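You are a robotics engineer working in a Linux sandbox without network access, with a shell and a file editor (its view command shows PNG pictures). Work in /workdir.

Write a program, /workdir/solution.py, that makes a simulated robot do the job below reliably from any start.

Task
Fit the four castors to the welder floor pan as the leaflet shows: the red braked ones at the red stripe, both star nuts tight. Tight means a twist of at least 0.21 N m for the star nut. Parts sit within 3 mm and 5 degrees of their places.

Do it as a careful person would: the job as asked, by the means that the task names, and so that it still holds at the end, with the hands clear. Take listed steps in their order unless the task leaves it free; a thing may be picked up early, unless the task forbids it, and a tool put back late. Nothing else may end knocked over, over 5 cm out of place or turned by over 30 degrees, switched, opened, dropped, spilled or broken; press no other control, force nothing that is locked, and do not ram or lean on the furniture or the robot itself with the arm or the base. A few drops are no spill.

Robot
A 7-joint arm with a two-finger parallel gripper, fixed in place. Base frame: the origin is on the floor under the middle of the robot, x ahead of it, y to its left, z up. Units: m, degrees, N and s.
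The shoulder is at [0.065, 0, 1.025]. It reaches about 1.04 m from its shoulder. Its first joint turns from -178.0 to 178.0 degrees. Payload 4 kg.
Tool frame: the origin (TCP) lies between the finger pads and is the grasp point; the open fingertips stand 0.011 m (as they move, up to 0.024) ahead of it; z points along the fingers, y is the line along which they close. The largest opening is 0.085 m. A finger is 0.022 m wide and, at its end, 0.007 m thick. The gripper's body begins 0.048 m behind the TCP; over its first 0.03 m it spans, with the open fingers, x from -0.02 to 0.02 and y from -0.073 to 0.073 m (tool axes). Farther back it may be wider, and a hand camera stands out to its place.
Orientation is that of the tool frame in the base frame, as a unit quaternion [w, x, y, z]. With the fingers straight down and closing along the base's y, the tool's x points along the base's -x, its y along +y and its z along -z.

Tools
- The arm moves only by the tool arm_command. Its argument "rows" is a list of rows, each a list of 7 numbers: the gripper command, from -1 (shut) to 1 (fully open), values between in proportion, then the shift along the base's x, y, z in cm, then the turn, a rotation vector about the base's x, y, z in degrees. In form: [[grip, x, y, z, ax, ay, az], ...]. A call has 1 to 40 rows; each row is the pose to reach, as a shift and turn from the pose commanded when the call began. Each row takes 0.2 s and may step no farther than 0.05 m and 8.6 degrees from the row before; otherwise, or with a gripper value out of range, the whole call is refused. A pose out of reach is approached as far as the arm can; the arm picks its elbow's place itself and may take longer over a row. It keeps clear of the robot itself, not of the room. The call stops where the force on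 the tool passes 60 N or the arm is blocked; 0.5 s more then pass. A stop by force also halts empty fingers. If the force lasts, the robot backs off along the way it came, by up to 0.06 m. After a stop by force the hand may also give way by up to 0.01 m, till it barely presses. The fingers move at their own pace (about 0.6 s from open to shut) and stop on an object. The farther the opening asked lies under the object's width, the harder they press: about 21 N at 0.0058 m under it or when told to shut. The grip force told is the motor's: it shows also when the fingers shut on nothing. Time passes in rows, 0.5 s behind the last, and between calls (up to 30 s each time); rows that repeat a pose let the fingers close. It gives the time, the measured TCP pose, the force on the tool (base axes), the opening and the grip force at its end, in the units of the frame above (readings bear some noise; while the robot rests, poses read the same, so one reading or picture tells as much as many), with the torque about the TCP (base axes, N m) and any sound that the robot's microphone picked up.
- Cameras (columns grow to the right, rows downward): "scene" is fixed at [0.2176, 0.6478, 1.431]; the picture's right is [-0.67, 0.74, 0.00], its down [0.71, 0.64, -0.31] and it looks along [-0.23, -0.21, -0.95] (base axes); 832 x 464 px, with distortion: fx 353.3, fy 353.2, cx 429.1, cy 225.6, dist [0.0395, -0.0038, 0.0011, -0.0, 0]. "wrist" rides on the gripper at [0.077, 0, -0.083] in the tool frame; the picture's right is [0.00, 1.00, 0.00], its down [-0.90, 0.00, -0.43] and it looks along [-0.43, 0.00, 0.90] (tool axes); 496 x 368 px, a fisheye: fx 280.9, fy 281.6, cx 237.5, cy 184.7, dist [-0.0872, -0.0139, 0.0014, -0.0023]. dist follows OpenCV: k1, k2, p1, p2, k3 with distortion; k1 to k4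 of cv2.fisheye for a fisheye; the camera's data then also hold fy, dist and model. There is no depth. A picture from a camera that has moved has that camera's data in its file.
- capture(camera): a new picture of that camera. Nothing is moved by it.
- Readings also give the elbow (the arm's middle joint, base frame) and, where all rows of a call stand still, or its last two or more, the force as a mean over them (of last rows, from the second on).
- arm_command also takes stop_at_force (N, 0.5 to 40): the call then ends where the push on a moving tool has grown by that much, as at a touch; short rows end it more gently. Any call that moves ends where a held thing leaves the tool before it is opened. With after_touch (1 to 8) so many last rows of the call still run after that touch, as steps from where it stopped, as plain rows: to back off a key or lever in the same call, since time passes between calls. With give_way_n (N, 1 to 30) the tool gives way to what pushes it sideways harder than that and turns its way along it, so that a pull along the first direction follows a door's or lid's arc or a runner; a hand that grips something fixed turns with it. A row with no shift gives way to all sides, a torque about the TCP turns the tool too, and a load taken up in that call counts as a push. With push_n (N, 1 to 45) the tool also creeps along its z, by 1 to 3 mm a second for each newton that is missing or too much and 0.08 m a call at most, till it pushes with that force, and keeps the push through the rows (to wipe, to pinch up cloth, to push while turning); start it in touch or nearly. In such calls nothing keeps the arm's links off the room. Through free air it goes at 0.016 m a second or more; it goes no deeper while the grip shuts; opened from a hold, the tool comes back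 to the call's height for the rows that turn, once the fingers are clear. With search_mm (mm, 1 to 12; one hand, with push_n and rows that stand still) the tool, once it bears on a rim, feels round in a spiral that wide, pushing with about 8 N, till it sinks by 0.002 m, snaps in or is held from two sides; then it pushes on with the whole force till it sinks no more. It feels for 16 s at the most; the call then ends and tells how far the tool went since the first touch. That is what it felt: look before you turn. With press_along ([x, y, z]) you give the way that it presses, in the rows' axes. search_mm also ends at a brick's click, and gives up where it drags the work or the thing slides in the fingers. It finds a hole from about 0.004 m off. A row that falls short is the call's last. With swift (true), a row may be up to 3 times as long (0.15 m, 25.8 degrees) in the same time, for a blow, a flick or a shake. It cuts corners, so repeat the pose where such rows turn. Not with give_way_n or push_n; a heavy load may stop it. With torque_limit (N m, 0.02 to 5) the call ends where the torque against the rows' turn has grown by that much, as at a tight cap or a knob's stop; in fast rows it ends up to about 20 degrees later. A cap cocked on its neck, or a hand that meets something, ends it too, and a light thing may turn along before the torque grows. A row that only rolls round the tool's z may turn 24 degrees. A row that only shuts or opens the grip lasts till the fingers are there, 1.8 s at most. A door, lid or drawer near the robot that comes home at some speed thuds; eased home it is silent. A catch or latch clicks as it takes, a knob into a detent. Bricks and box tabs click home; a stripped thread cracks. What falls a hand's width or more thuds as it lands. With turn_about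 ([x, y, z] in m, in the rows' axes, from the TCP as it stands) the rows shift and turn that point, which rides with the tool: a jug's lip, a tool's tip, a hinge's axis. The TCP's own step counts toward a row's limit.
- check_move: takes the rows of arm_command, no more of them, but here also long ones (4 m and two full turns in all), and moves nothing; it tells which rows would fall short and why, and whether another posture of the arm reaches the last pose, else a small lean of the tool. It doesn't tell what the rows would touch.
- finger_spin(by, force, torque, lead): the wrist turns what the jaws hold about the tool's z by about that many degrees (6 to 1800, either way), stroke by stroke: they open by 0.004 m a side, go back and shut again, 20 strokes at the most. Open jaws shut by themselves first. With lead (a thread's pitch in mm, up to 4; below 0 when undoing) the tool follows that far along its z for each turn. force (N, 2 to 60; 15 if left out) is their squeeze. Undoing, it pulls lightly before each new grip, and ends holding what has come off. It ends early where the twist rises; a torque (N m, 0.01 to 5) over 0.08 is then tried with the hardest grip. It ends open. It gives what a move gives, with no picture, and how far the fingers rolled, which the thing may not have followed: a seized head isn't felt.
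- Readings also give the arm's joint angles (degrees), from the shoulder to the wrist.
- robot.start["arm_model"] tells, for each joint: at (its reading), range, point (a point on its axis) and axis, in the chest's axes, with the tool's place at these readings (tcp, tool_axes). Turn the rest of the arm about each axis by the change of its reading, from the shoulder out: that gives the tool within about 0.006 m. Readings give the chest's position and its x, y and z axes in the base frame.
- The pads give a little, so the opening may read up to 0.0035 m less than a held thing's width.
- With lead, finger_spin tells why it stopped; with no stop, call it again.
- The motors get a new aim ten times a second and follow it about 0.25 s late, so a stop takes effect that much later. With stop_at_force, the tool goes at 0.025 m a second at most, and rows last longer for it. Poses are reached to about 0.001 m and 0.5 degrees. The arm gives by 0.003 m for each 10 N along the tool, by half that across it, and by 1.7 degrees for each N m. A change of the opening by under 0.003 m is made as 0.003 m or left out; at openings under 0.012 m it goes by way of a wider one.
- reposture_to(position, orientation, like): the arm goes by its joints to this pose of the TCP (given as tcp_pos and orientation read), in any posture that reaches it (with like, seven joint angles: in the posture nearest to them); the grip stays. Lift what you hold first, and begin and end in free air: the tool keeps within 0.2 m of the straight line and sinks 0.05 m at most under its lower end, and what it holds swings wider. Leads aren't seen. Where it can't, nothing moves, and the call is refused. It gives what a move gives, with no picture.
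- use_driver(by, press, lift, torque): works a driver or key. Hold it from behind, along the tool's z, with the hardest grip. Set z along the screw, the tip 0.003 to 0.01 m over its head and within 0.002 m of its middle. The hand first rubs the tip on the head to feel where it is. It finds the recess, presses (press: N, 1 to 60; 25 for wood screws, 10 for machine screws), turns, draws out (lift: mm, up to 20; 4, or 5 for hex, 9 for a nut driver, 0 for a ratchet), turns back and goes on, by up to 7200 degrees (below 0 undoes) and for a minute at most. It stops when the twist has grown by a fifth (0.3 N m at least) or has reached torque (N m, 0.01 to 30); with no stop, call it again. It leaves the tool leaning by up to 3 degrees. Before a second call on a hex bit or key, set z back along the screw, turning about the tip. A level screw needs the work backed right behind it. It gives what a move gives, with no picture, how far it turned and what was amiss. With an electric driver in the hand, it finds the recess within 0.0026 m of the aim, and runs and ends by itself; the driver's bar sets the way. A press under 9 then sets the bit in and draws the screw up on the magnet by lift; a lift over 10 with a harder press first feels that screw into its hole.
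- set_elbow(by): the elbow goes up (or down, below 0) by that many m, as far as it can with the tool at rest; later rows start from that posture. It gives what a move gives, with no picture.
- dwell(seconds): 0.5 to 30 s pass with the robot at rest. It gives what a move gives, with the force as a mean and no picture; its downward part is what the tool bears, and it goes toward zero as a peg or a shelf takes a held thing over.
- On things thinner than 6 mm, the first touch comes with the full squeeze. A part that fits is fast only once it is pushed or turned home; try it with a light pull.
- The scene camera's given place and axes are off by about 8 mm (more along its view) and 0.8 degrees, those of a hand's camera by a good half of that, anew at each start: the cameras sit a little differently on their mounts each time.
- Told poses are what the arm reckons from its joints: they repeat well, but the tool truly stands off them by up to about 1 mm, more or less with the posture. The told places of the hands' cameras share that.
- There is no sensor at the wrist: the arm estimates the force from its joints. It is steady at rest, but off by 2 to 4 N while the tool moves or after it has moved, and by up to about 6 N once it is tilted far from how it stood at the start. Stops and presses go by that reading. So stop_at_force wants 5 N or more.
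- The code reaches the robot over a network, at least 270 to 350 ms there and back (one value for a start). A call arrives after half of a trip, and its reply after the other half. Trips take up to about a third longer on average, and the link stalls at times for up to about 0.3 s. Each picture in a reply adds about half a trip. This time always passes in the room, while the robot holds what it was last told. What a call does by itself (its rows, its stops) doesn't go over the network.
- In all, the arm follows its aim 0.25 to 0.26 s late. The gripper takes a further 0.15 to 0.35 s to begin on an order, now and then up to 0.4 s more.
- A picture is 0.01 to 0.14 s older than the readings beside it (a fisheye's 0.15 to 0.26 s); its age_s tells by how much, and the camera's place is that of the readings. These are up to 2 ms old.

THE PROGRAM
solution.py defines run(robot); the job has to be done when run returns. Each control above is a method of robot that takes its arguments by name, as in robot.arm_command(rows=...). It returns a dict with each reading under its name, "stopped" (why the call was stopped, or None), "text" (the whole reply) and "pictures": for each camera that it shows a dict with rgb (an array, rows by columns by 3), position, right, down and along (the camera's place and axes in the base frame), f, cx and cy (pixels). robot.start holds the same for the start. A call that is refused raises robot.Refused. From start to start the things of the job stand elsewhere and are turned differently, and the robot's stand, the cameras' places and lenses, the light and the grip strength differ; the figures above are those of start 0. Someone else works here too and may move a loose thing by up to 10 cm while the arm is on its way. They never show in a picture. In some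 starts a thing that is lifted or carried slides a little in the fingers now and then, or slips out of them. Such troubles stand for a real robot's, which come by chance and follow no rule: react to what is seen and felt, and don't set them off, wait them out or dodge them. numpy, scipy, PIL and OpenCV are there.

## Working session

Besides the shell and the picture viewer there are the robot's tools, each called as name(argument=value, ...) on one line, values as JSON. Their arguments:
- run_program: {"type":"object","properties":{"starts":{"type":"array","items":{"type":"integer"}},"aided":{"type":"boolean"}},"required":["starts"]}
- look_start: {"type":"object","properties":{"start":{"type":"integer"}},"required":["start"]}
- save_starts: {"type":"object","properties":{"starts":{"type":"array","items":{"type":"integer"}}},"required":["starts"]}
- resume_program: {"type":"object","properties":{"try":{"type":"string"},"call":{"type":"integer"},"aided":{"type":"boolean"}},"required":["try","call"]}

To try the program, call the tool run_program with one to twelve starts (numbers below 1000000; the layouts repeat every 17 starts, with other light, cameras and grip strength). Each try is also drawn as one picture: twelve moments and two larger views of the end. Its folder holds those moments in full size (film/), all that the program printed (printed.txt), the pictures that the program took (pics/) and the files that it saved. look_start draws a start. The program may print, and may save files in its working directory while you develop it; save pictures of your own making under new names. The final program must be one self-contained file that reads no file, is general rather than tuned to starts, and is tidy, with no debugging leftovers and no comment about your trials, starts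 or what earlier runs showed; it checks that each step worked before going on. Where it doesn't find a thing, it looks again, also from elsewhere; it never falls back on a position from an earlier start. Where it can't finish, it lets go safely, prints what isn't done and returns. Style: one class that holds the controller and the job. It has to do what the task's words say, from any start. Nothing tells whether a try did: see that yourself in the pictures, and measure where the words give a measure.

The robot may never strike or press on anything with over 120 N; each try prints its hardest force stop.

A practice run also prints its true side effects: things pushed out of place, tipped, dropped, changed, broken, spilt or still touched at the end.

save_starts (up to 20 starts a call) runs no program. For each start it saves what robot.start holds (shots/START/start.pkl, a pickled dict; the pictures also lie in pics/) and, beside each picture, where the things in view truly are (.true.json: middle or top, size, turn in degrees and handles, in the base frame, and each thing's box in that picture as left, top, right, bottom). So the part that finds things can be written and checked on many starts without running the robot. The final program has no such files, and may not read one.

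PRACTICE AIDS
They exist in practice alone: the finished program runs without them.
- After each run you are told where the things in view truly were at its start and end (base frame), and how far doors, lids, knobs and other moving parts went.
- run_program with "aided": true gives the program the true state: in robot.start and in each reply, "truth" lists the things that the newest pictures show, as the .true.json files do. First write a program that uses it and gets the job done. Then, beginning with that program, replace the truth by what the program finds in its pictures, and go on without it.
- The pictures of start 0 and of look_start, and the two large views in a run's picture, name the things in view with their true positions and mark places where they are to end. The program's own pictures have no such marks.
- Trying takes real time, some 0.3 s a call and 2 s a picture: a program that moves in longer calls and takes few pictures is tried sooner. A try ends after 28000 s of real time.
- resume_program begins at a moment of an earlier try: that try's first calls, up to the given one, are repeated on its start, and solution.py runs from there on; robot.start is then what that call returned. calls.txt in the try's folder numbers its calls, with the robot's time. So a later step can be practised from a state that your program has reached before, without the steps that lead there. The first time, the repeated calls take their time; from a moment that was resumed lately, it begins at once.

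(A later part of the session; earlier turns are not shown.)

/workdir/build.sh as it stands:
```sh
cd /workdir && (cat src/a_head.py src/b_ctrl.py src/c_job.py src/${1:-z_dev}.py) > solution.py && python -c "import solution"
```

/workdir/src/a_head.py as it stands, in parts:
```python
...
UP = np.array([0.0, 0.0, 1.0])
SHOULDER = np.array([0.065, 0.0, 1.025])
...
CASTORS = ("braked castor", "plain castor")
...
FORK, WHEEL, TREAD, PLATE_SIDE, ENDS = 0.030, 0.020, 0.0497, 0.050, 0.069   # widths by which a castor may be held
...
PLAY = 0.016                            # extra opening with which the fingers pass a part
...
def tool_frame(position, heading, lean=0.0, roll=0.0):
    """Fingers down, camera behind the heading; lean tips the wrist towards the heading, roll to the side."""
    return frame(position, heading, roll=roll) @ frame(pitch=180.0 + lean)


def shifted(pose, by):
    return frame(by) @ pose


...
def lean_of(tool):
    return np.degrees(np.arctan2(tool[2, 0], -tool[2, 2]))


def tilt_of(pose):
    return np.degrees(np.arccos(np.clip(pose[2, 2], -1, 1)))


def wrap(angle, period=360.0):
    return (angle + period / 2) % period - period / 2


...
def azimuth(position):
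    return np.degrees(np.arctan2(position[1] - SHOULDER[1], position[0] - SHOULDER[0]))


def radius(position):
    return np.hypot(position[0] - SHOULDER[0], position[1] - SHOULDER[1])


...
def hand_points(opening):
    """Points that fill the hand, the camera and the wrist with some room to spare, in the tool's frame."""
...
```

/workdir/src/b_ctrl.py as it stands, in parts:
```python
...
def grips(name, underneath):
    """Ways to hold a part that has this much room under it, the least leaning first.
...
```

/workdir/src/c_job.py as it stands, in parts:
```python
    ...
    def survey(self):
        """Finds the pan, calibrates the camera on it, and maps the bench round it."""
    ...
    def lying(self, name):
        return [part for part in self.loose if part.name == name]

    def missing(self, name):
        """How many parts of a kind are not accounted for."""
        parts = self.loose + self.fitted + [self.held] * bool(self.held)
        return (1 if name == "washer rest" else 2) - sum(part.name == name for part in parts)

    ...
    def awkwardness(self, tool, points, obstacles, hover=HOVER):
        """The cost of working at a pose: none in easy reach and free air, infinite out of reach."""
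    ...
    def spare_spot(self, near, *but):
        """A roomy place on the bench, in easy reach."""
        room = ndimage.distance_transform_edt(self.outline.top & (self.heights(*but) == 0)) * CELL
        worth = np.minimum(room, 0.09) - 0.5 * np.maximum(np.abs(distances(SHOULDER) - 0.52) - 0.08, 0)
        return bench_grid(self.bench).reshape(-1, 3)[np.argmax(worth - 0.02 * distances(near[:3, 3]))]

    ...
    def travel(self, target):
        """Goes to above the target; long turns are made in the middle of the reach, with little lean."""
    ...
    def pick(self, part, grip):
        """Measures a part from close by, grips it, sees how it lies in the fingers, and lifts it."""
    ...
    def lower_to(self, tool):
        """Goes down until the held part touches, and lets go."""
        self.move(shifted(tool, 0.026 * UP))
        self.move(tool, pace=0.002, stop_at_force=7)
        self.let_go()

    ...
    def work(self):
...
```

run_program(starts=[1,6,10,15,16,35,40,44,49])

```text
start 1: the program ran to its end; ended at 124 s after 53 calls; force stops 0; side effects: none; picture: runs/066_start1/film.png
truly, at the start (base frame, m): welder floor pan middle [0.311, 0.513, 0.756], turned -49.0 degrees; braked castor middle [0.438, 0.366, 0.732], turned -150.0 degrees; braked castor middle [0.068, 0.612, 0.732], turned -106.0 degrees; clamp bar middle [0.169, 0.707, 0.739], turned 52.0 degrees; wide washer middle [0.179, 0.387, 0.746], turned -36.0 degrees; plain castor middle [0.242, 0.741, 0.732], turned -124.0 degrees; plain castor middle [0.514, 0.407, 0.732], turned 20.0 degrees; clamp bar middle [0.441, 0.194, 0.739], turned 179.0 degrees; wide washer middle [0.225, 0.353, 0.746], turned -36.0 degrees; star nut middle [0.083, 0.443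, 0.736], turned 51.0 degrees; star nut middle [0.388, 0.28, 0.736], turned -24.0 degrees; braked castor wheel middle [0.426, 0.359, 0.771], turned to -0.0 degrees (shut 0.0, open 360.0); braked castor pedal middle [0.408, 0.349, 0.742], turned to -0.0 degrees (shut 0.0, open 24.0); braked castor fork middle [0.434, 0.363, 0.752], turned to 0.0 degrees (shut 0.0, open 360.0); plain castor wheel middle [0.528, 0.412, 0.771], turned to -0.0 degrees (shut 0.0, open 360.0); plain castor fork middle [0.519, 0.409, 0.752], turned to 0.0 degrees (shut 0.0, open 360.0)
truly, at the end (base frame, m): welder floor pan middle [0.311, 0.513, 0.756], turned -49.0 degrees; braked castor middle [0.438, 0.366, 0.732], turned -150.0 degrees; braked castor middle [0.068, 0.612, 0.732], turned -106.0 degrees; clamp bar middle [0.169, 0.707, 0.739], turned 52.0 degrees; wide washer middle [0.179, 0.387, 0.746], turned -36.0 degrees; plain castor middle [0.271, 0.746, 0.732], turned -109.0 degrees; plain castor middle [0.514, 0.407, 0.732], turned 20.0 degrees; clamp bar middle [0.441, 0.194, 0.739], turned 179.0 degrees; wide washer middle [0.225, 0.353, 0.746], turned -36.0 degrees; star nut middle [0.083, 0.443, 0.736], turned 51.0 degrees; star nut middle [0.388, 0.28, 0.736], turned -24.0 degrees; braked castor wheel middle [0.064, 0.599, 0.771], turned to -0.0 degrees (shut 0.0, open 360.0); braked castor pedal middle [0.058, 0.579, 0.742], turned to -0.0 degrees (shut 0.0, open 24.0); braked castor fork middle [0.066, 0.607, 0.752], turned to 0.0 degrees (shut 0.0, open 360.0); washer rest middle [0.202, 0.37, 0.737], turned -36.0 degrees; brass outlet guide middle [-0.019, 0.7, 0.746], turned 45.0 degrees
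truly, parts that move: braked castor wheel turns from 0 (shut) to 360 (open) degrees: -0 at the start, -0 to -0 on the way, -0 at the end; braked castor pedal turns from 0 (shut) to 24 (open) degrees: -0 at the start, -0 to -0 on the way, -0 at the end; braked castor fork turns from 0 (shut) to 360 (open) degrees: 0 at the start, 0 to 0 on the way, 0 at the end; plain castor wheel turns from 0 (shut) to 360 (open) degrees: -0 at the start, -0 to 13.8 on the way, -0 at the end; plain castor fork turns from 0 (shut) to 360 (open) degrees: 0 at the start, 0 to 71 on the way, 0 at the end; braked castor wheel turns from 0 (shut) to 360 (open) degrees: -0 at the start, -0 to -0 on the way, -0 at the end; braked castor wheel turns from 0 (shut) to 360 (open) degrees: -0 at the start, -0 to -0 on the way, -0 at the end; plain castor wheel turns from 0 (shut) to 360 (open) degrees: 13.8 at the start, 13.8 to 13.8 on the way, 13.8 at the end
standing again

start 6: the program ran to its end; ended at 126 s after 53 calls; force stops 0; side effects: none; picture: runs/066_start6/film.png
truly, at the start (base frame, m): welder floor pan middle [0.364, 0.478, 0.756], turned 132.0 degrees; braked castor middle [0.503, 0.299, 0.732], turned -166.0 degrees; braked castor middle [0.216, 0.626, 0.732], turned 174.0 degrees; clamp bar middle [0.187, 0.454, 0.739], turned 55.0 degrees; wide washer middle [0.22, 0.374, 0.746], turned -45.0 degrees; plain castor middle [0.29, 0.769, 0.732], turned 98.0 degrees; plain castor middle [0.629, 0.364, 0.732], turned 155.0 degrees; clamp bar middle [0.384, 0.235, 0.739], turned -80.0 degrees; wide washer middle [0.261, 0.333, 0.746], turned -45.0 degrees; star nut middle [0.142, 0.405, 0.736], turned -27.0 degrees; star nut middle [0.326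, 0.297, 0.736], turned 37.0 degrees; brass outlet guide middle [0.017, 0.664, 0.746], turned 45.0 degrees; braked castor wheel middle [0.202, 0.628, 0.771], turned to -0.0 degrees (shut 0.0, open 360.0); braked castor pedal middle [0.181, 0.63, 0.742], turned to -0.0 degrees (shut 0.0, open 24.0); braked castor fork middle [0.211, 0.627, 0.752], turned to 0.0 degrees (shut 0.0, open 360.0); washer rest middle [0.24, 0.354, 0.737], turned -45.0 degrees
truly, at the end (base frame, m): welder floor pan middle [0.364, 0.478, 0.756], turned 132.0 degrees; braked castor middle [0.503, 0.299, 0.732], turned -166.0 degrees; braked castor middle [0.216, 0.626, 0.732], turned 174.0 degrees; clamp bar middle [0.187, 0.454, 0.739], turned 55.0 degrees; wide washer middle [0.22, 0.374, 0.746], turned -45.0 degrees; plain castor middle [0.236, 0.774, 0.732], turned 118.0 degrees; plain castor middle [0.629, 0.364, 0.732], turned 155.0 degrees; clamp bar middle [0.384, 0.235, 0.739], turned -80.0 degrees; wide washer middle [0.261, 0.333, 0.746], turned -45.0 degrees; star nut middle [0.142, 0.405, 0.736], turned -27.0 degrees; star nut middle [0.326, 0.297, 0.736], turned 37.0 degrees; braked castor wheel middle [0.202, 0.628, 0.771], turned to -0.0 degrees (shut 0.0, open 360.0); braked castor fork middle [0.211, 0.627, 0.752], turned to 0.0 degrees (shut 0.0, open 360.0); braked castor pedal middle [0.181, 0.63, 0.742], turned to -0.0 degrees (shut 0.0, open 24.0); washer rest middle [0.24, 0.354, 0.737], turned -45.0 degrees; brass outlet guide middle [0.017, 0.664, 0.746], turned 45.0 degrees
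truly, parts that move: braked castor wheel turns from 0 (shut) to 360 (open) degrees: -0 at the start, -0 to -0 on the way, -0 at the end; braked castor pedal turns from 0 (shut) to 24 (open) degrees: -0 at the start, -0 to -0 on the way, -0 at the end; braked castor fork turns from 0 (shut) to 360 (open) degrees: 0 at the start, 0 to 0 on the way, 0 at the end; braked castor wheel turns from 0 (shut) to 360 (open) degrees: -0 at the start, -0 to -0 on the way, -0 at the end; braked castor wheel turns from 0 (shut) to 360 (open) degrees: -0 at the start, -0 to -0 on the way, -0 at the end; braked castor fork turns from 0 (shut) to 360 (open) degrees: 0 at the start, 0 to 0 on the way, 0 at the end; braked castor fork turns from 0 (shut) to 360 (open) degrees: 0 at the start, 0 to 0 on the way, 0 at the end; plain castor wheel turns from 0 (shut) to 360 (open) degrees: -0 at the start, -0 to 9 on the way, -0 at the end
standing again

start 10: the program ran to its end; ended at 123 s after 52 calls; force stops 0; side effects: none; picture: runs/066_start10/film.png
truly, at the start (base frame, m): welder floor pan middle [0.4, 0.513, 0.756], turned -45.0 degrees; braked castor middle [0.45, 0.306, 0.732], turned 45.0 degrees; braked castor middle [0.135, 0.685, 0.732], turned -41.0 degrees; clamp bar middle [0.211, 0.586, 0.739], turned -73.0 degrees; wide washer middle [0.297, 0.323, 0.746], turned -42.0 degrees; plain castor middle [0.282, 0.78, 0.732], turned 105.0 degrees; plain castor middle [0.59, 0.417, 0.732], turned 145.0 degrees; clamp bar middle [0.477, 0.186, 0.739], turned 30.0 degrees; wide washer middle [0.34, 0.284, 0.746], turned -42.0 degrees; star nut middle [0.221, 0.331, 0.736], turned -85.0 degrees; star nut middle [0.267, 0.381, 0.736], turned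 89.0 degrees; braked castor wheel middle [0.46, 0.316, 0.771], turned to -0.0 degrees (shut 0.0, open 360.0); braked castor fork middle [0.453, 0.31, 0.752], turned to 0.0 degrees (shut 0.0, open 360.0); braked castor pedal middle [0.474, 0.33, 0.742], turned to -0.0 degrees (shut 0.0, open 24.0); washer rest middle [0.318, 0.304, 0.737], turned -42.0 degrees; plain castor wheel middle [0.578, 0.425, 0.771], turned to -0.0 degrees (shut 0.0, open 360.0)
truly, at the end (base frame, m): welder floor pan middle [0.4, 0.513, 0.756], turned -45.0 degrees; braked castor middle [0.45, 0.306, 0.732], turned 45.0 degrees; braked castor middle [0.135, 0.685, 0.732], turned -41.0 degrees; clamp bar middle [0.211, 0.586, 0.739], turned -73.0 degrees; plain castor middle [0.331, 0.768, 0.732], turned 111.0 degrees; plain castor middle [0.59, 0.417, 0.732], turned 145.0 degrees; clamp bar middle [0.477, 0.186, 0.739], turned 30.0 degrees; braked castor wheel middle [0.146, 0.676, 0.771], turned to -0.0 degrees (shut 0.0, open 360.0); braked castor pedal middle [0.161, 0.662, 0.742], turned to -0.0 degrees (shut 0.0, open 24.0); braked castor fork middle [0.139, 0.682, 0.752], turned to 0.0 degrees (shut 0.0, open 360.0); brass outlet guide middle [0.052, 0.7, 0.746], turned 45.0 degrees; thumb nut middle [0.113, 0.764, 0.736], turned -45.0 degrees; washer rest middle [0.318, 0.304, 0.737], turned -42.0 degrees; plain castor wheel middle [0.335, 0.782, 0.771], turned to -22.0 degrees (shut 0.0, open 360.0); plain castor fork middle [0.332, 0.773, 0.752], turned to -35.0 degrees (shut 0.0, open 360.0); grooved feed roll middle [-0.007, 0.735, 0.736], turned -45.0 degrees
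truly, parts that move: braked castor wheel turns from 0 (shut) to 360 (open) degrees: -0 at the start, -0 to -0 on the way, -0 at the end; braked castor fork turns from 0 (shut) to 360 (open) degrees: 0 at the start, 0 to 0 on the way, 0 at the end; braked castor pedal turns from 0 (shut) to 24 (open) degrees: -0 at the start, -0 to -0 on the way, -0 at the end; plain castor wheel turns from 0 (shut) to 360 (open) degrees: -0 at the start, -22 to -0 on the way, -22 at the end; plain castor fork turns from 0 (shut) to 360 (open) degrees: 0 at the start, -35 to 0 on the way, -35 at the end; plain castor wheel turns from 0 (shut) to 360 (open) degrees: -22 at the start, -22 to -22 on the way, -22 at the end; plain castor wheel turns from 0 (shut) to 360 (open) degrees: -0 at the start, -0 to -0 on the way, -0 at the end; plain castor fork turns from 0 (shut) to 360 (open) degrees: -35 at the start, -35 to -35 on the way, -35 at the end
standing again

start 15: the program ran to its end; ended at 121 s after 51 calls; force stops 0; side effects: none; picture: runs/066_start15/film.png
truly, at the start (base frame, m): welder floor pan middle [0.354, 0.534, 0.756], turned -46.0 degrees; braked castor middle [0.489, 0.307, 0.732], turned 21.0 degrees; braked castor middle [0.206, 0.771, 0.732], turned 153.0 degrees; clamp bar middle [0.103, 0.621, 0.739], turned -80.0 degrees; wide washer middle [0.243, 0.403, 0.746], turned -62.0 degrees; plain castor middle [0.29, 0.814, 0.732], turned 140.0 degrees; plain castor middle [0.535, 0.416, 0.732], turned -168.0 degrees; clamp bar middle [0.456, 0.233, 0.739], turned 41.0 degrees; wide washer middle [0.27, 0.352, 0.746], turned -62.0 degrees; star nut middle [0.101, 0.501, 0.736], turned -123.0 degrees; star nut middle [0.363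, 0.282, 0.736], turned -27.0 degrees; washer rest middle [0.257, 0.378, 0.737], turned -62.0 degrees; braked castor wheel middle [0.194, 0.777, 0.771], turned to -0.0 degrees (shut 0.0, open 360.0); plain castor wheel middle [0.521, 0.413, 0.771], turned to -0.0 degrees (shut 0.0, open 360.0); braked castor wheel middle [0.502, 0.312, 0.771], turned to -0.0 degrees (shut 0.0, open 360.0); braked castor fork middle [0.494, 0.309, 0.752], turned to 0.0 degrees (shut 0.0, open 360.0)
truly, at the end (base frame, m): welder floor pan middle [0.354, 0.534, 0.756], turned -46.0 degrees; braked castor middle [0.489, 0.307, 0.732], turned 21.0 degrees; braked castor middle [0.206, 0.771, 0.732], turned 153.0 degrees; clamp bar middle [0.103, 0.621, 0.739], turned -80.0 degrees; wide washer middle [0.243, 0.403, 0.746], turned -62.0 degrees; plain castor middle [0.351, 0.792, 0.732], turned 132.0 degrees; plain castor middle [0.535, 0.416, 0.732], turned -168.0 degrees; clamp bar middle [0.456, 0.233, 0.739], turned 41.0 degrees; wide washer middle [0.27, 0.352, 0.746], turned -62.0 degrees; star nut middle [0.101, 0.501, 0.736], turned -123.0 degrees; star nut middle [0.363, 0.282, 0.736], turned -27.0 degrees; washer rest middle [0.257, 0.378, 0.737], turned -62.0 degrees; braked castor wheel middle [0.194, 0.777, 0.771], turned to -0.0 degrees (shut 0.0, open 360.0); brass outlet guide middle [0.017, 0.735, 0.746], turned 45.0 degrees; braked castor fork middle [0.202, 0.773, 0.752], turned to 0.0 degrees (shut 0.0, open 360.0); braked castor pedal middle [0.176, 0.787, 0.742], turned to -0.0 degrees (shut 0.0, open 24.0)
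truly, parts that move: braked castor wheel turns from 0 (shut) to 360 (open) degrees: -0 at the start, -0 to -0 on the way, -0 at the end; plain castor wheel turns from 0 (shut) to 360 (open) degrees: -0 at the start, -0.1 to -0 on the way, -0 at the end; braked castor wheel turns from 0 (shut) to 360 (open) degrees: -0 at the start, -0 to -0 on the way, -0 at the end; braked castor fork turns from 0 (shut) to 360 (open) degrees: 0 at the start, 0 to 0 on the way, 0 at the end; plain castor fork turns from 0 (shut) to 360 (open) degrees: 0 at the start, -2.6 to 0 on the way, 0 at the end; braked castor wheel turns from 0 (shut) to 360 (open) degrees: -0 at the start, -0 to -0 on the way, -0 at the end; braked castor pedal turns from 0 (shut) to 24 (open) degrees: -0 at the start, -0 to -0 on the way, -0 at the end; plain castor wheel turns from 0 (shut) to 360 (open) degrees: -0.1 at the start, -0.1 to -0.1 on the way, -0.1 at the end
standing again

start 16: the program ran to its end; ended at 115 s after 50 calls; force stops 0; side effects: none; picture: runs/066_start16/film.png
truly, at the start (base frame, m): welder floor pan middle [0.404, 0.449, 0.756], turned 43.0 degrees; braked castor middle [0.432, 0.25, 0.732], turned 164.0 degrees; braked castor middle [0.215, 0.597, 0.732], turned -118.0 degrees; clamp bar middle [0.053, 0.538, 0.739], turned 64.0 degrees; wide washer middle [0.168, 0.411, 0.746], turned -31.0 degrees; plain castor middle [0.257, 0.732, 0.732], turned -131.0 degrees; plain castor middle [0.609, 0.363, 0.732], turned -164.0 degrees; clamp bar middle [0.497, 0.164, 0.739], turned -75.0 degrees; wide washer middle [0.218, 0.382, 0.746], turned -31.0 degrees; star nut middle [0.082, 0.419, 0.736], turned 68.0 degrees; star nut middle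 [0.285, 0.169, 0.736], turned -149.0 degrees; washer rest middle [0.193, 0.397, 0.737], turned -31.0 degrees; braked castor wheel middle [0.208, 0.585, 0.771], turned to -0.0 degrees (shut 0.0, open 360.0); braked castor pedal middle [0.199, 0.567, 0.742], turned to -0.0 degrees (shut 0.0, open 24.0); braked castor fork middle [0.212, 0.593, 0.752], turned to 0.0 degrees (shut 0.0, open 360.0); braked castor wheel middle [0.418, 0.253, 0.771], turned to -0.0 degrees (shut 0.0, open 360.0)
truly, at the end (base frame, m): welder floor pan middle [0.404, 0.449, 0.756], turned 43.0 degrees; braked castor middle [0.432, 0.25, 0.732], turned 164.0 degrees; braked castor middle [0.215, 0.597, 0.732], turned -118.0 degrees; clamp bar middle [0.053, 0.538, 0.739], turned 64.0 degrees; wide washer middle [0.168, 0.411, 0.746], turned -31.0 degrees; plain castor middle [0.274, 0.737, 0.732], turned -120.0 degrees; plain castor middle [0.609, 0.363, 0.732], turned -164.0 degrees; clamp bar middle [0.497, 0.164, 0.739], turned -75.0 degrees; wide washer middle [0.218, 0.382, 0.746], turned -31.0 degrees; star nut middle [0.082, 0.419, 0.736], turned 68.0 degrees; star nut middle [0.285, 0.169, 0.736], turned -149.0 degrees; braked castor wheel middle [0.208, 0.585, 0.771], turned to -0.0 degrees (shut 0.0, open 360.0); braked castor pedal middle [0.199, 0.567, 0.742], turned to -0.0 degrees (shut 0.0, open 24.0); washer rest middle [0.193, 0.397, 0.737], turned -31.0 degrees; braked castor fork middle [0.212, 0.593, 0.752], turned to 0.0 degrees (shut 0.0, open 360.0); brass outlet guide middle [-0.019, 0.629, 0.746], turned 45.0 degrees
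truly, parts that move: braked castor wheel turns from 0 (shut) to 360 (open) degrees: -0 at the start, -0 to -0 on the way, -0 at the end; braked castor pedal turns from 0 (shut) to 24 (open) degrees: -0 at the start, -0 to -0 on the way, -0 at the end; braked castor fork turns from 0 (shut) to 360 (open) degrees: 0 at the start, 0 to 0 on the way, 0 at the end; braked castor wheel turns from 0 (shut) to 360 (open) degrees: -0 at the start, -0 to -0 on the way, -0 at the end; braked castor wheel turns from 0 (shut) to 360 (open) degrees: -0 at the start, -0 to -0 on the way, -0 at the end; plain castor wheel turns from 0 (shut) to 360 (open) degrees: -0 at the start, -0 to 24.5 on the way, -0 at the end; plain castor fork turns from 0 (shut) to 360 (open) degrees: 0 at the start, 0 to 93 on the way, 0 at the end; braked castor pedal turns from 0 (shut) to 24 (open) degrees: -0 at the start, -0 to -0 on the way, -0 at the end
standing again

start 35: the program ran to its end; ended at 121 s after 54 calls; force stops 0; side effects: none; picture: runs/066_start35/film.png
truly, at the start (base frame, m): welder floor pan middle [0.311, 0.513, 0.756], turned -49.0 degrees; braked castor middle [0.438, 0.366, 0.732], turned -150.0 degrees; braked castor middle [0.068, 0.612, 0.732], turned -106.0 degrees; clamp bar middle [0.169, 0.707, 0.739], turned 52.0 degrees; wide washer middle [0.179, 0.387, 0.746], turned -36.0 degrees; plain castor middle [0.242, 0.741, 0.732], turned -124.0 degrees; plain castor middle [0.514, 0.407, 0.732], turned 20.0 degrees; clamp bar middle [0.441, 0.194, 0.739], turned 179.0 degrees; wide washer middle [0.225, 0.353, 0.746], turned -36.0 degrees; star nut middle [0.083, 0.443, 0.736], turned 51.0 degrees; star nut middle [0.388, 0.28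, 0.736], turned -24.0 degrees; braked castor wheel middle [0.426, 0.359, 0.771], turned to -0.0 degrees (shut 0.0, open 360.0); braked castor pedal middle [0.408, 0.349, 0.742], turned to -0.0 degrees (shut 0.0, open 24.0); braked castor fork middle [0.434, 0.363, 0.752], turned to 0.0 degrees (shut 0.0, open 360.0); plain castor wheel middle [0.528, 0.412, 0.771], turned to -0.0 degrees (shut 0.0, open 360.0); plain castor fork middle [0.519, 0.409, 0.752], turned to 0.0 degrees (shut 0.0, open 360.0)
truly, at the end (base frame, m): welder floor pan middle [0.311, 0.513, 0.756], turned -49.0 degrees; braked castor middle [0.438, 0.366, 0.732], turned -150.0 degrees; braked castor middle [0.068, 0.612, 0.732], turned -106.0 degrees; clamp bar middle [0.169, 0.707, 0.739], turned 52.0 degrees; wide washer middle [0.179, 0.387, 0.746], turned -36.0 degrees; plain castor middle [0.263, 0.747, 0.732], turned -113.0 degrees; plain castor middle [0.514, 0.407, 0.732], turned 20.0 degrees; clamp bar middle [0.441, 0.194, 0.739], turned 179.0 degrees; wide washer middle [0.225, 0.353, 0.746], turned -36.0 degrees; star nut middle [0.083, 0.443, 0.736], turned 51.0 degrees; star nut middle [0.388, 0.28, 0.736], turned -24.0 degrees; braked castor wheel middle [0.064, 0.599, 0.771], turned to -0.0 degrees (shut 0.0, open 360.0); braked castor pedal middle [0.058, 0.579, 0.742], turned to -0.0 degrees (shut 0.0, open 24.0); braked castor fork middle [0.066, 0.607, 0.752], turned to 0.0 degrees (shut 0.0, open 360.0); washer rest middle [0.202, 0.37, 0.737], turned -36.0 degrees; brass outlet guide middle [-0.019, 0.7, 0.746], turned 45.0 degrees
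truly, parts that move: braked castor wheel turns from 0 (shut) to 360 (open) degrees: -0 at the start, -0 to -0 on the way, -0 at the end; braked castor pedal turns from 0 (shut) to 24 (open) degrees: -0 at the start, -0 to -0 on the way, -0 at the end; braked castor fork turns from 0 (shut) to 360 (open) degrees: 0 at the start, 0 to 0 on the way, 0 at the end; plain castor wheel turns from 0 (shut) to 360 (open) degrees: -0 at the start, -0 to 28 on the way, -0 at the end; plain castor fork turns from 0 (shut) to 360 (open) degrees: 0 at the start, 0 to 85 on the way, 0 at the end; braked castor wheel turns from 0 (shut) to 360 (open) degrees: -0 at the start, -0 to -0 on the way, -0 at the end; braked castor wheel turns from 0 (shut) to 360 (open) degrees: -0 at the start, -0 to -0 on the way, -0 at the end; plain castor wheel turns from 0 (shut) to 360 (open) degrees: -0 at the start, -0 to -0 on the way, -0 at the end
standing again

start 40: the program ran to its end; ended at 169 s after 74 calls; force stops 0; side effects: none; picture: runs/066_start40/film.png
truly, at the start (base frame, m): welder floor pan middle [0.364, 0.478, 0.756], turned 132.0 degrees; braked castor middle [0.503, 0.299, 0.732], turned -166.0 degrees; braked castor middle [0.216, 0.626, 0.732], turned 174.0 degrees; clamp bar middle [0.187, 0.454, 0.739], turned 55.0 degrees; wide washer middle [0.22, 0.374, 0.746], turned -45.0 degrees; plain castor middle [0.29, 0.769, 0.732], turned 98.0 degrees; plain castor middle [0.629, 0.364, 0.732], turned 155.0 degrees; clamp bar middle [0.384, 0.235, 0.739], turned -80.0 degrees; wide washer middle [0.261, 0.333, 0.746], turned -45.0 degrees; star nut middle [0.142, 0.405, 0.736], turned -27.0 degrees; star nut middle [0.326, 0.297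, 0.736], turned 37.0 degrees; braked castor wheel middle [0.489, 0.295, 0.771], turned to -0.0 degrees (shut 0.0, open 360.0); braked castor pedal middle [0.469, 0.291, 0.742], turned to -0.0 degrees (shut 0.0, open 24.0); braked castor fork middle [0.498, 0.297, 0.752], turned to 0.0 degrees (shut 0.0, open 360.0)
truly, at the end (base frame, m): welder floor pan middle [0.364, 0.478, 0.756], turned 132.0 degrees; braked castor middle [0.503, 0.299, 0.732], turned -166.0 degrees; braked castor middle [0.216, 0.626, 0.732], turned 174.0 degrees; clamp bar middle [0.187, 0.454, 0.739], turned 55.0 degrees; plain castor middle [0.23, 0.777, 0.732], turned 115.0 degrees; plain castor middle [0.629, 0.364, 0.732], turned 155.0 degrees; clamp bar middle [0.384, 0.235, 0.739], turned -80.0 degrees; star nut middle [0.142, 0.405, 0.736], turned -27.0 degrees; star nut middle [0.326, 0.297, 0.736], turned 37.0 degrees; braked castor wheel middle [0.202, 0.628, 0.771], turned to -0.0 degrees (shut 0.0, open 360.0); braked castor fork middle [0.211, 0.627, 0.752], turned to 0.0 degrees (shut 0.0, open 360.0); braked castor pedal middle [0.181, 0.63, 0.742], turned to -0.0 degrees (shut 0.0, open 24.0); brass outlet guide middle [0.017, 0.664, 0.746], turned 45.0 degrees; thumb nut middle [0.078, 0.728, 0.736], turned -45.0 degrees; grooved feed roll middle [-0.042, 0.7, 0.736], turned -45.0 degrees; plain castor wheel middle [0.223, 0.789, 0.771], turned to 3.2 degrees (shut 0.0, open 360.0)
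truly, parts that move: braked castor wheel turns from 0 (shut) to 360 (open) degrees: -0 at the start, -0 to -0 on the way, -0 at the end; braked castor pedal turns from 0 (shut) to 24 (open) degrees: -0 at the start, -0 to -0 on the way, -0 at the end; braked castor fork turns from 0 (shut) to 360 (open) degrees: 0 at the start, 0 to 0 on the way, 0 at the end; plain castor wheel turns from 0 (shut) to 360 (open) degrees: -0 at the start, -0 to 3.2 on the way, 3.2 at the end; plain castor fork turns from 0 (shut) to 360 (open) degrees: 0 at the start, 0 to 6.6 on the way, 6.6 at the end; braked castor wheel turns from 0 (shut) to 360 (open) degrees: -0 at the start, -0 to -0 on the way, -0 at the end; braked castor wheel turns from 0 (shut) to 360 (open) degrees: -0 at the start, -0 to -0 on the way, -0 at the end
standing again

start 44: the program ran to its end; ended at 124 s after 53 calls; force stops 0; side effects: none; picture: runs/066_start44/film.png
truly, at the start (base frame, m): welder floor pan middle [0.4, 0.513, 0.756], turned -45.0 degrees; braked castor middle [0.45, 0.306, 0.732], turned 45.0 degrees; braked castor middle [0.135, 0.685, 0.732], turned -41.0 degrees; clamp bar middle [0.211, 0.586, 0.739], turned -73.0 degrees; wide washer middle [0.297, 0.323, 0.746], turned -42.0 degrees; plain castor middle [0.282, 0.78, 0.732], turned 105.0 degrees; plain castor middle [0.59, 0.417, 0.732], turned 145.0 degrees; clamp bar middle [0.477, 0.186, 0.739], turned 30.0 degrees; wide washer middle [0.34, 0.284, 0.746], turned -42.0 degrees; star nut middle [0.221, 0.331, 0.736], turned -85.0 degrees; star nut middle [0.267, 0.381, 0.736], turned 89.0 degrees; braked castor wheel middle [0.46, 0.316, 0.771], turned to -0.0 degrees (shut 0.0, open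 360.0); braked castor fork middle [0.453, 0.31, 0.752], turned to 0.0 degrees (shut 0.0, open 360.0); braked castor pedal middle [0.474, 0.33, 0.742], turned to -0.0 degrees (shut 0.0, open 24.0); washer rest middle [0.318, 0.304, 0.737], turned -42.0 degrees; plain castor wheel middle [0.578, 0.425, 0.771], turned to -0.0 degrees (shut 0.0, open 360.0)
truly, at the end (base frame, m): welder floor pan middle [0.4, 0.513, 0.756], turned -45.0 degrees; braked castor middle [0.45, 0.306, 0.732], turned 45.0 degrees; braked castor middle [0.135, 0.685, 0.732], turned -41.0 degrees; clamp bar middle [0.211, 0.586, 0.739], turned -73.0 degrees; wide washer middle [0.297, 0.323, 0.746], turned -42.0 degrees; plain castor middle [0.333, 0.767, 0.732], turned 106.0 degrees; plain castor middle [0.59, 0.417, 0.732], turned 145.0 degrees; clamp bar middle [0.477, 0.186, 0.739], turned 30.0 degrees; wide washer middle [0.34, 0.284, 0.746], turned -42.0 degrees; star nut middle [0.221, 0.331, 0.736], turned -85.0 degrees; star nut middle [0.267, 0.381, 0.736], turned 89.0 degrees; braked castor wheel middle [0.146, 0.676, 0.771], turned to -0.0 degrees (shut 0.0, open 360.0); braked castor pedal middle [0.161, 0.662, 0.742], turned to -0.0 degrees (shut 0.0, open 24.0); braked castor fork middle [0.139, 0.682, 0.752], turned to 0.0 degrees (shut 0.0, open 360.0); brass outlet guide middle [0.052, 0.7, 0.746], turned 45.0 degrees; thumb nut middle [0.113, 0.764, 0.736], turned -45.0 degrees
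truly, parts that move: braked castor wheel turns from 0 (shut) to 360 (open) degrees: -0 at the start, -0 to -0 on the way, -0 at the end; braked castor fork turns from 0 (shut) to 360 (open) degrees: 0 at the start, 0 to 0 on the way, 0 at the end; braked castor pedal turns from 0 (shut) to 24 (open) degrees: -0 at the start, -0 to -0 on the way, -0 at the end; plain castor wheel turns from 0 (shut) to 360 (open) degrees: -0 at the start, -22.2 to -0 on the way, -0 at the end; plain castor fork turns from 0 (shut) to 360 (open) degrees: 0 at the start, -30.3 to 0 on the way, 0 at the end; plain castor wheel turns from 0 (shut) to 360 (open) degrees: -22.2 at the start, -22.2 to -22.2 on the way, -22.2 at the end; plain castor wheel turns from 0 (shut) to 360 (open) degrees: -0 at the start, -0 to -0 on the way, -0 at the end; plain castor fork turns from 0 (shut) to 360 (open) degrees: -30.3 at the start, -30.3 to -30.3 on the way, -30.3 at the end
standing again

start 49: the program ran to its end; ended at 120 s after 52 calls; force stops 0; side effects: none; picture: runs/066_start49/film.png
truly, at the start (base frame, m): welder floor pan middle [0.354, 0.534, 0.756], turned -46.0 degrees; braked castor middle [0.489, 0.307, 0.732], turned 21.0 degrees; braked castor middle [0.206, 0.771, 0.732], turned 153.0 degrees; clamp bar middle [0.103, 0.621, 0.739], turned -80.0 degrees; wide washer middle [0.243, 0.403, 0.746], turned -62.0 degrees; plain castor middle [0.29, 0.814, 0.732], turned 140.0 degrees; plain castor middle [0.535, 0.416, 0.732], turned -168.0 degrees; clamp bar middle [0.456, 0.233, 0.739], turned 41.0 degrees; wide washer middle [0.27, 0.352, 0.746], turned -62.0 degrees; star nut middle [0.101, 0.501, 0.736], turned -123.0 degrees; star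 nut middle [0.363, 0.282, 0.736], turned -27.0 degrees; washer rest middle [0.257, 0.378, 0.737], turned -62.0 degrees; braked castor wheel middle [0.502, 0.312, 0.771], turned to -0.0 degrees (shut 0.0, open 360.0); braked castor fork middle [0.494, 0.309, 0.752], turned to 0.0 degrees (shut 0.0, open 360.0); plain castor wheel middle [0.521, 0.413, 0.771], turned to -0.0 degrees (shut 0.0, open 360.0); braked castor pedal middle [0.521, 0.319, 0.742], turned to -0.0 degrees (shut 0.0, open 24.0)
truly, at the end (base frame, m): welder floor pan middle [0.354, 0.534, 0.756], turned -46.0 degrees; braked castor middle [0.489, 0.307, 0.732], turned 21.0 degrees; braked castor middle [0.206, 0.771, 0.732], turned 153.0 degrees; clamp bar middle [0.103, 0.621, 0.739], turned -80.0 degrees; wide washer middle [0.243, 0.403, 0.746], turned -62.0 degrees; plain castor middle [0.349, 0.795, 0.732], turned 135.0 degrees; plain castor middle [0.535, 0.416, 0.732], turned -168.0 degrees; clamp bar middle [0.456, 0.233, 0.739], turned 41.0 degrees; wide washer middle [0.27, 0.352, 0.746], turned -62.0 degrees; star nut middle [0.101, 0.501, 0.736], turned -123.0 degrees; star nut middle [0.363, 0.282, 0.736], turned -27.0 degrees; washer rest middle [0.257, 0.378, 0.737], turned -62.0 degrees; braked castor wheel middle [0.194, 0.777, 0.771], turned to -0.0 degrees (shut 0.0, open 360.0); brass outlet guide middle [0.017, 0.735, 0.746], turned 45.0 degrees; braked castor fork middle [0.202, 0.773, 0.752], turned to 0.0 degrees (shut 0.0, open 360.0); braked castor pedal middle [0.176, 0.787, 0.742], turned to -0.0 degrees (shut 0.0, open 24.0)
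truly, parts that move: braked castor wheel turns from 0 (shut) to 360 (open) degrees: -0 at the start, -0 to -0 on the way, -0 at the end; braked castor fork turns from 0 (shut) to 360 (open) degrees: 0 at the start, 0 to 0 on the way, 0 at the end; plain castor wheel turns from 0 (shut) to 360 (open) degrees: -0 at the start, -0 to 2.6 on the way, -0 at the end; braked castor pedal turns from 0 (shut) to 24 (open) degrees: -0 at the start, -0 to -0 on the way, -0 at the end; plain castor fork turns from 0 (shut) to 360 (open) degrees: 0 at the start, -2.7 to 0 on the way, 0 at the end; braked castor wheel turns from 0 (shut) to 360 (open) degrees: -0 at the start, -0 to -0 on the way, -0 at the end; braked castor wheel turns from 0 (shut) to 360 (open) degrees: -0 at the start, -0 to -0 on the way, -0 at the end; plain castor wheel turns from 0 (shut) to 360 (open) degrees: 2.6 at the start, 2.6 to 2.6 on the way, 2.6 at the end
standing again
```

```bash
cd /workdir; cat > src/z_test.py <<'EOF'


def run(robot):
    global righting_grips
    plain = righting_grips
    class Dev(CastorFitter):
        def next_kind(self):
            return self.kind
        def fit_one(self, name):
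            if not self.missing(name):
                print("standing again"); raise SystemExit
            raise RuntimeError("missing")
        def plan_righting(self, part):
            global righting_grips
            mode = self.modes.pop(0) if self.modes else None
            righting_grips = (lambda *a: (g for g in plain(*a) if g.width == ENDS and abs(lean_of(g.tool)) > 12)) if mode == "ends" else plain
            grip, end = super().plan_righting(part)
            print("  ", round(self.reply["time_s"]), mode, part.pose[:2, 3].round(3), "tilt %.0f side %.2f trail %.2f top %.0f" % (tilt_of(part.pose), part.pose[2, 1], part.pose[2, 0], wrap(np.degrees(np.arctan2(part.pose[1, 2], part.pose[0, 2])) - azimuth(part.pose[:3, 3]))), "score %.2f" % part.score, grip and (grip.width, round(lean_of(grip.tool))))
            return (None, None) if mode == "drag" else (grip, end)
        def plan_dragging(self, part):
            global distances
            old = distances
            distances = lambda p: old(p) + (radius(part.pose[:3, 3]) * -1 + 0.74) * (p is SHOULDER)
            tool, shift = super().plan_dragging(part)
            distances = old
            print("   drag", shift.round(3), round(lean_of(tool)))
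            return tool, shift
    f = Dev(robot)
    f.survey()
    rng = np.random.default_rng(int(f.bench * 1e8))
    f.kind = CASTORS[rng.integers(2)]
    sign = rng.choice([-1, 1])
    best = []
    for part in f.lying(f.kind):
        obstacles = f.obstacles(part)
        for g in grips(f.kind, 0):
            if g.steady and 34 < abs(lean_of(g.tool)) < 41:
                best.append((f.awkwardness(part.pose @ g.tool, hand_points(g.width + PLAY), obstacles) + rng.uniform(0, 2), part, g))
    _, part, g = min(best, key=rating)
    spot = f.spare_spot(part.pose, part)
    f.pick(part, g)
    end = tool_frame(spot + 0.03 * UP, azimuth(spot) - 180 + 90 * sign, -np.sign(lean_of(g.tool)) * 42)
    f.travel(end); f.lower_to(shifted(end, -0.012 * UP))
    print(f.kind)
    f.modes = ["ends", "drag"]
    f.astray = True; f.setbacks = 8
    try:
        f.work()
    except SystemExit:
        pass
EOF
sh build.sh z_test; python -c "import solution"
```

```text
(no output)
```

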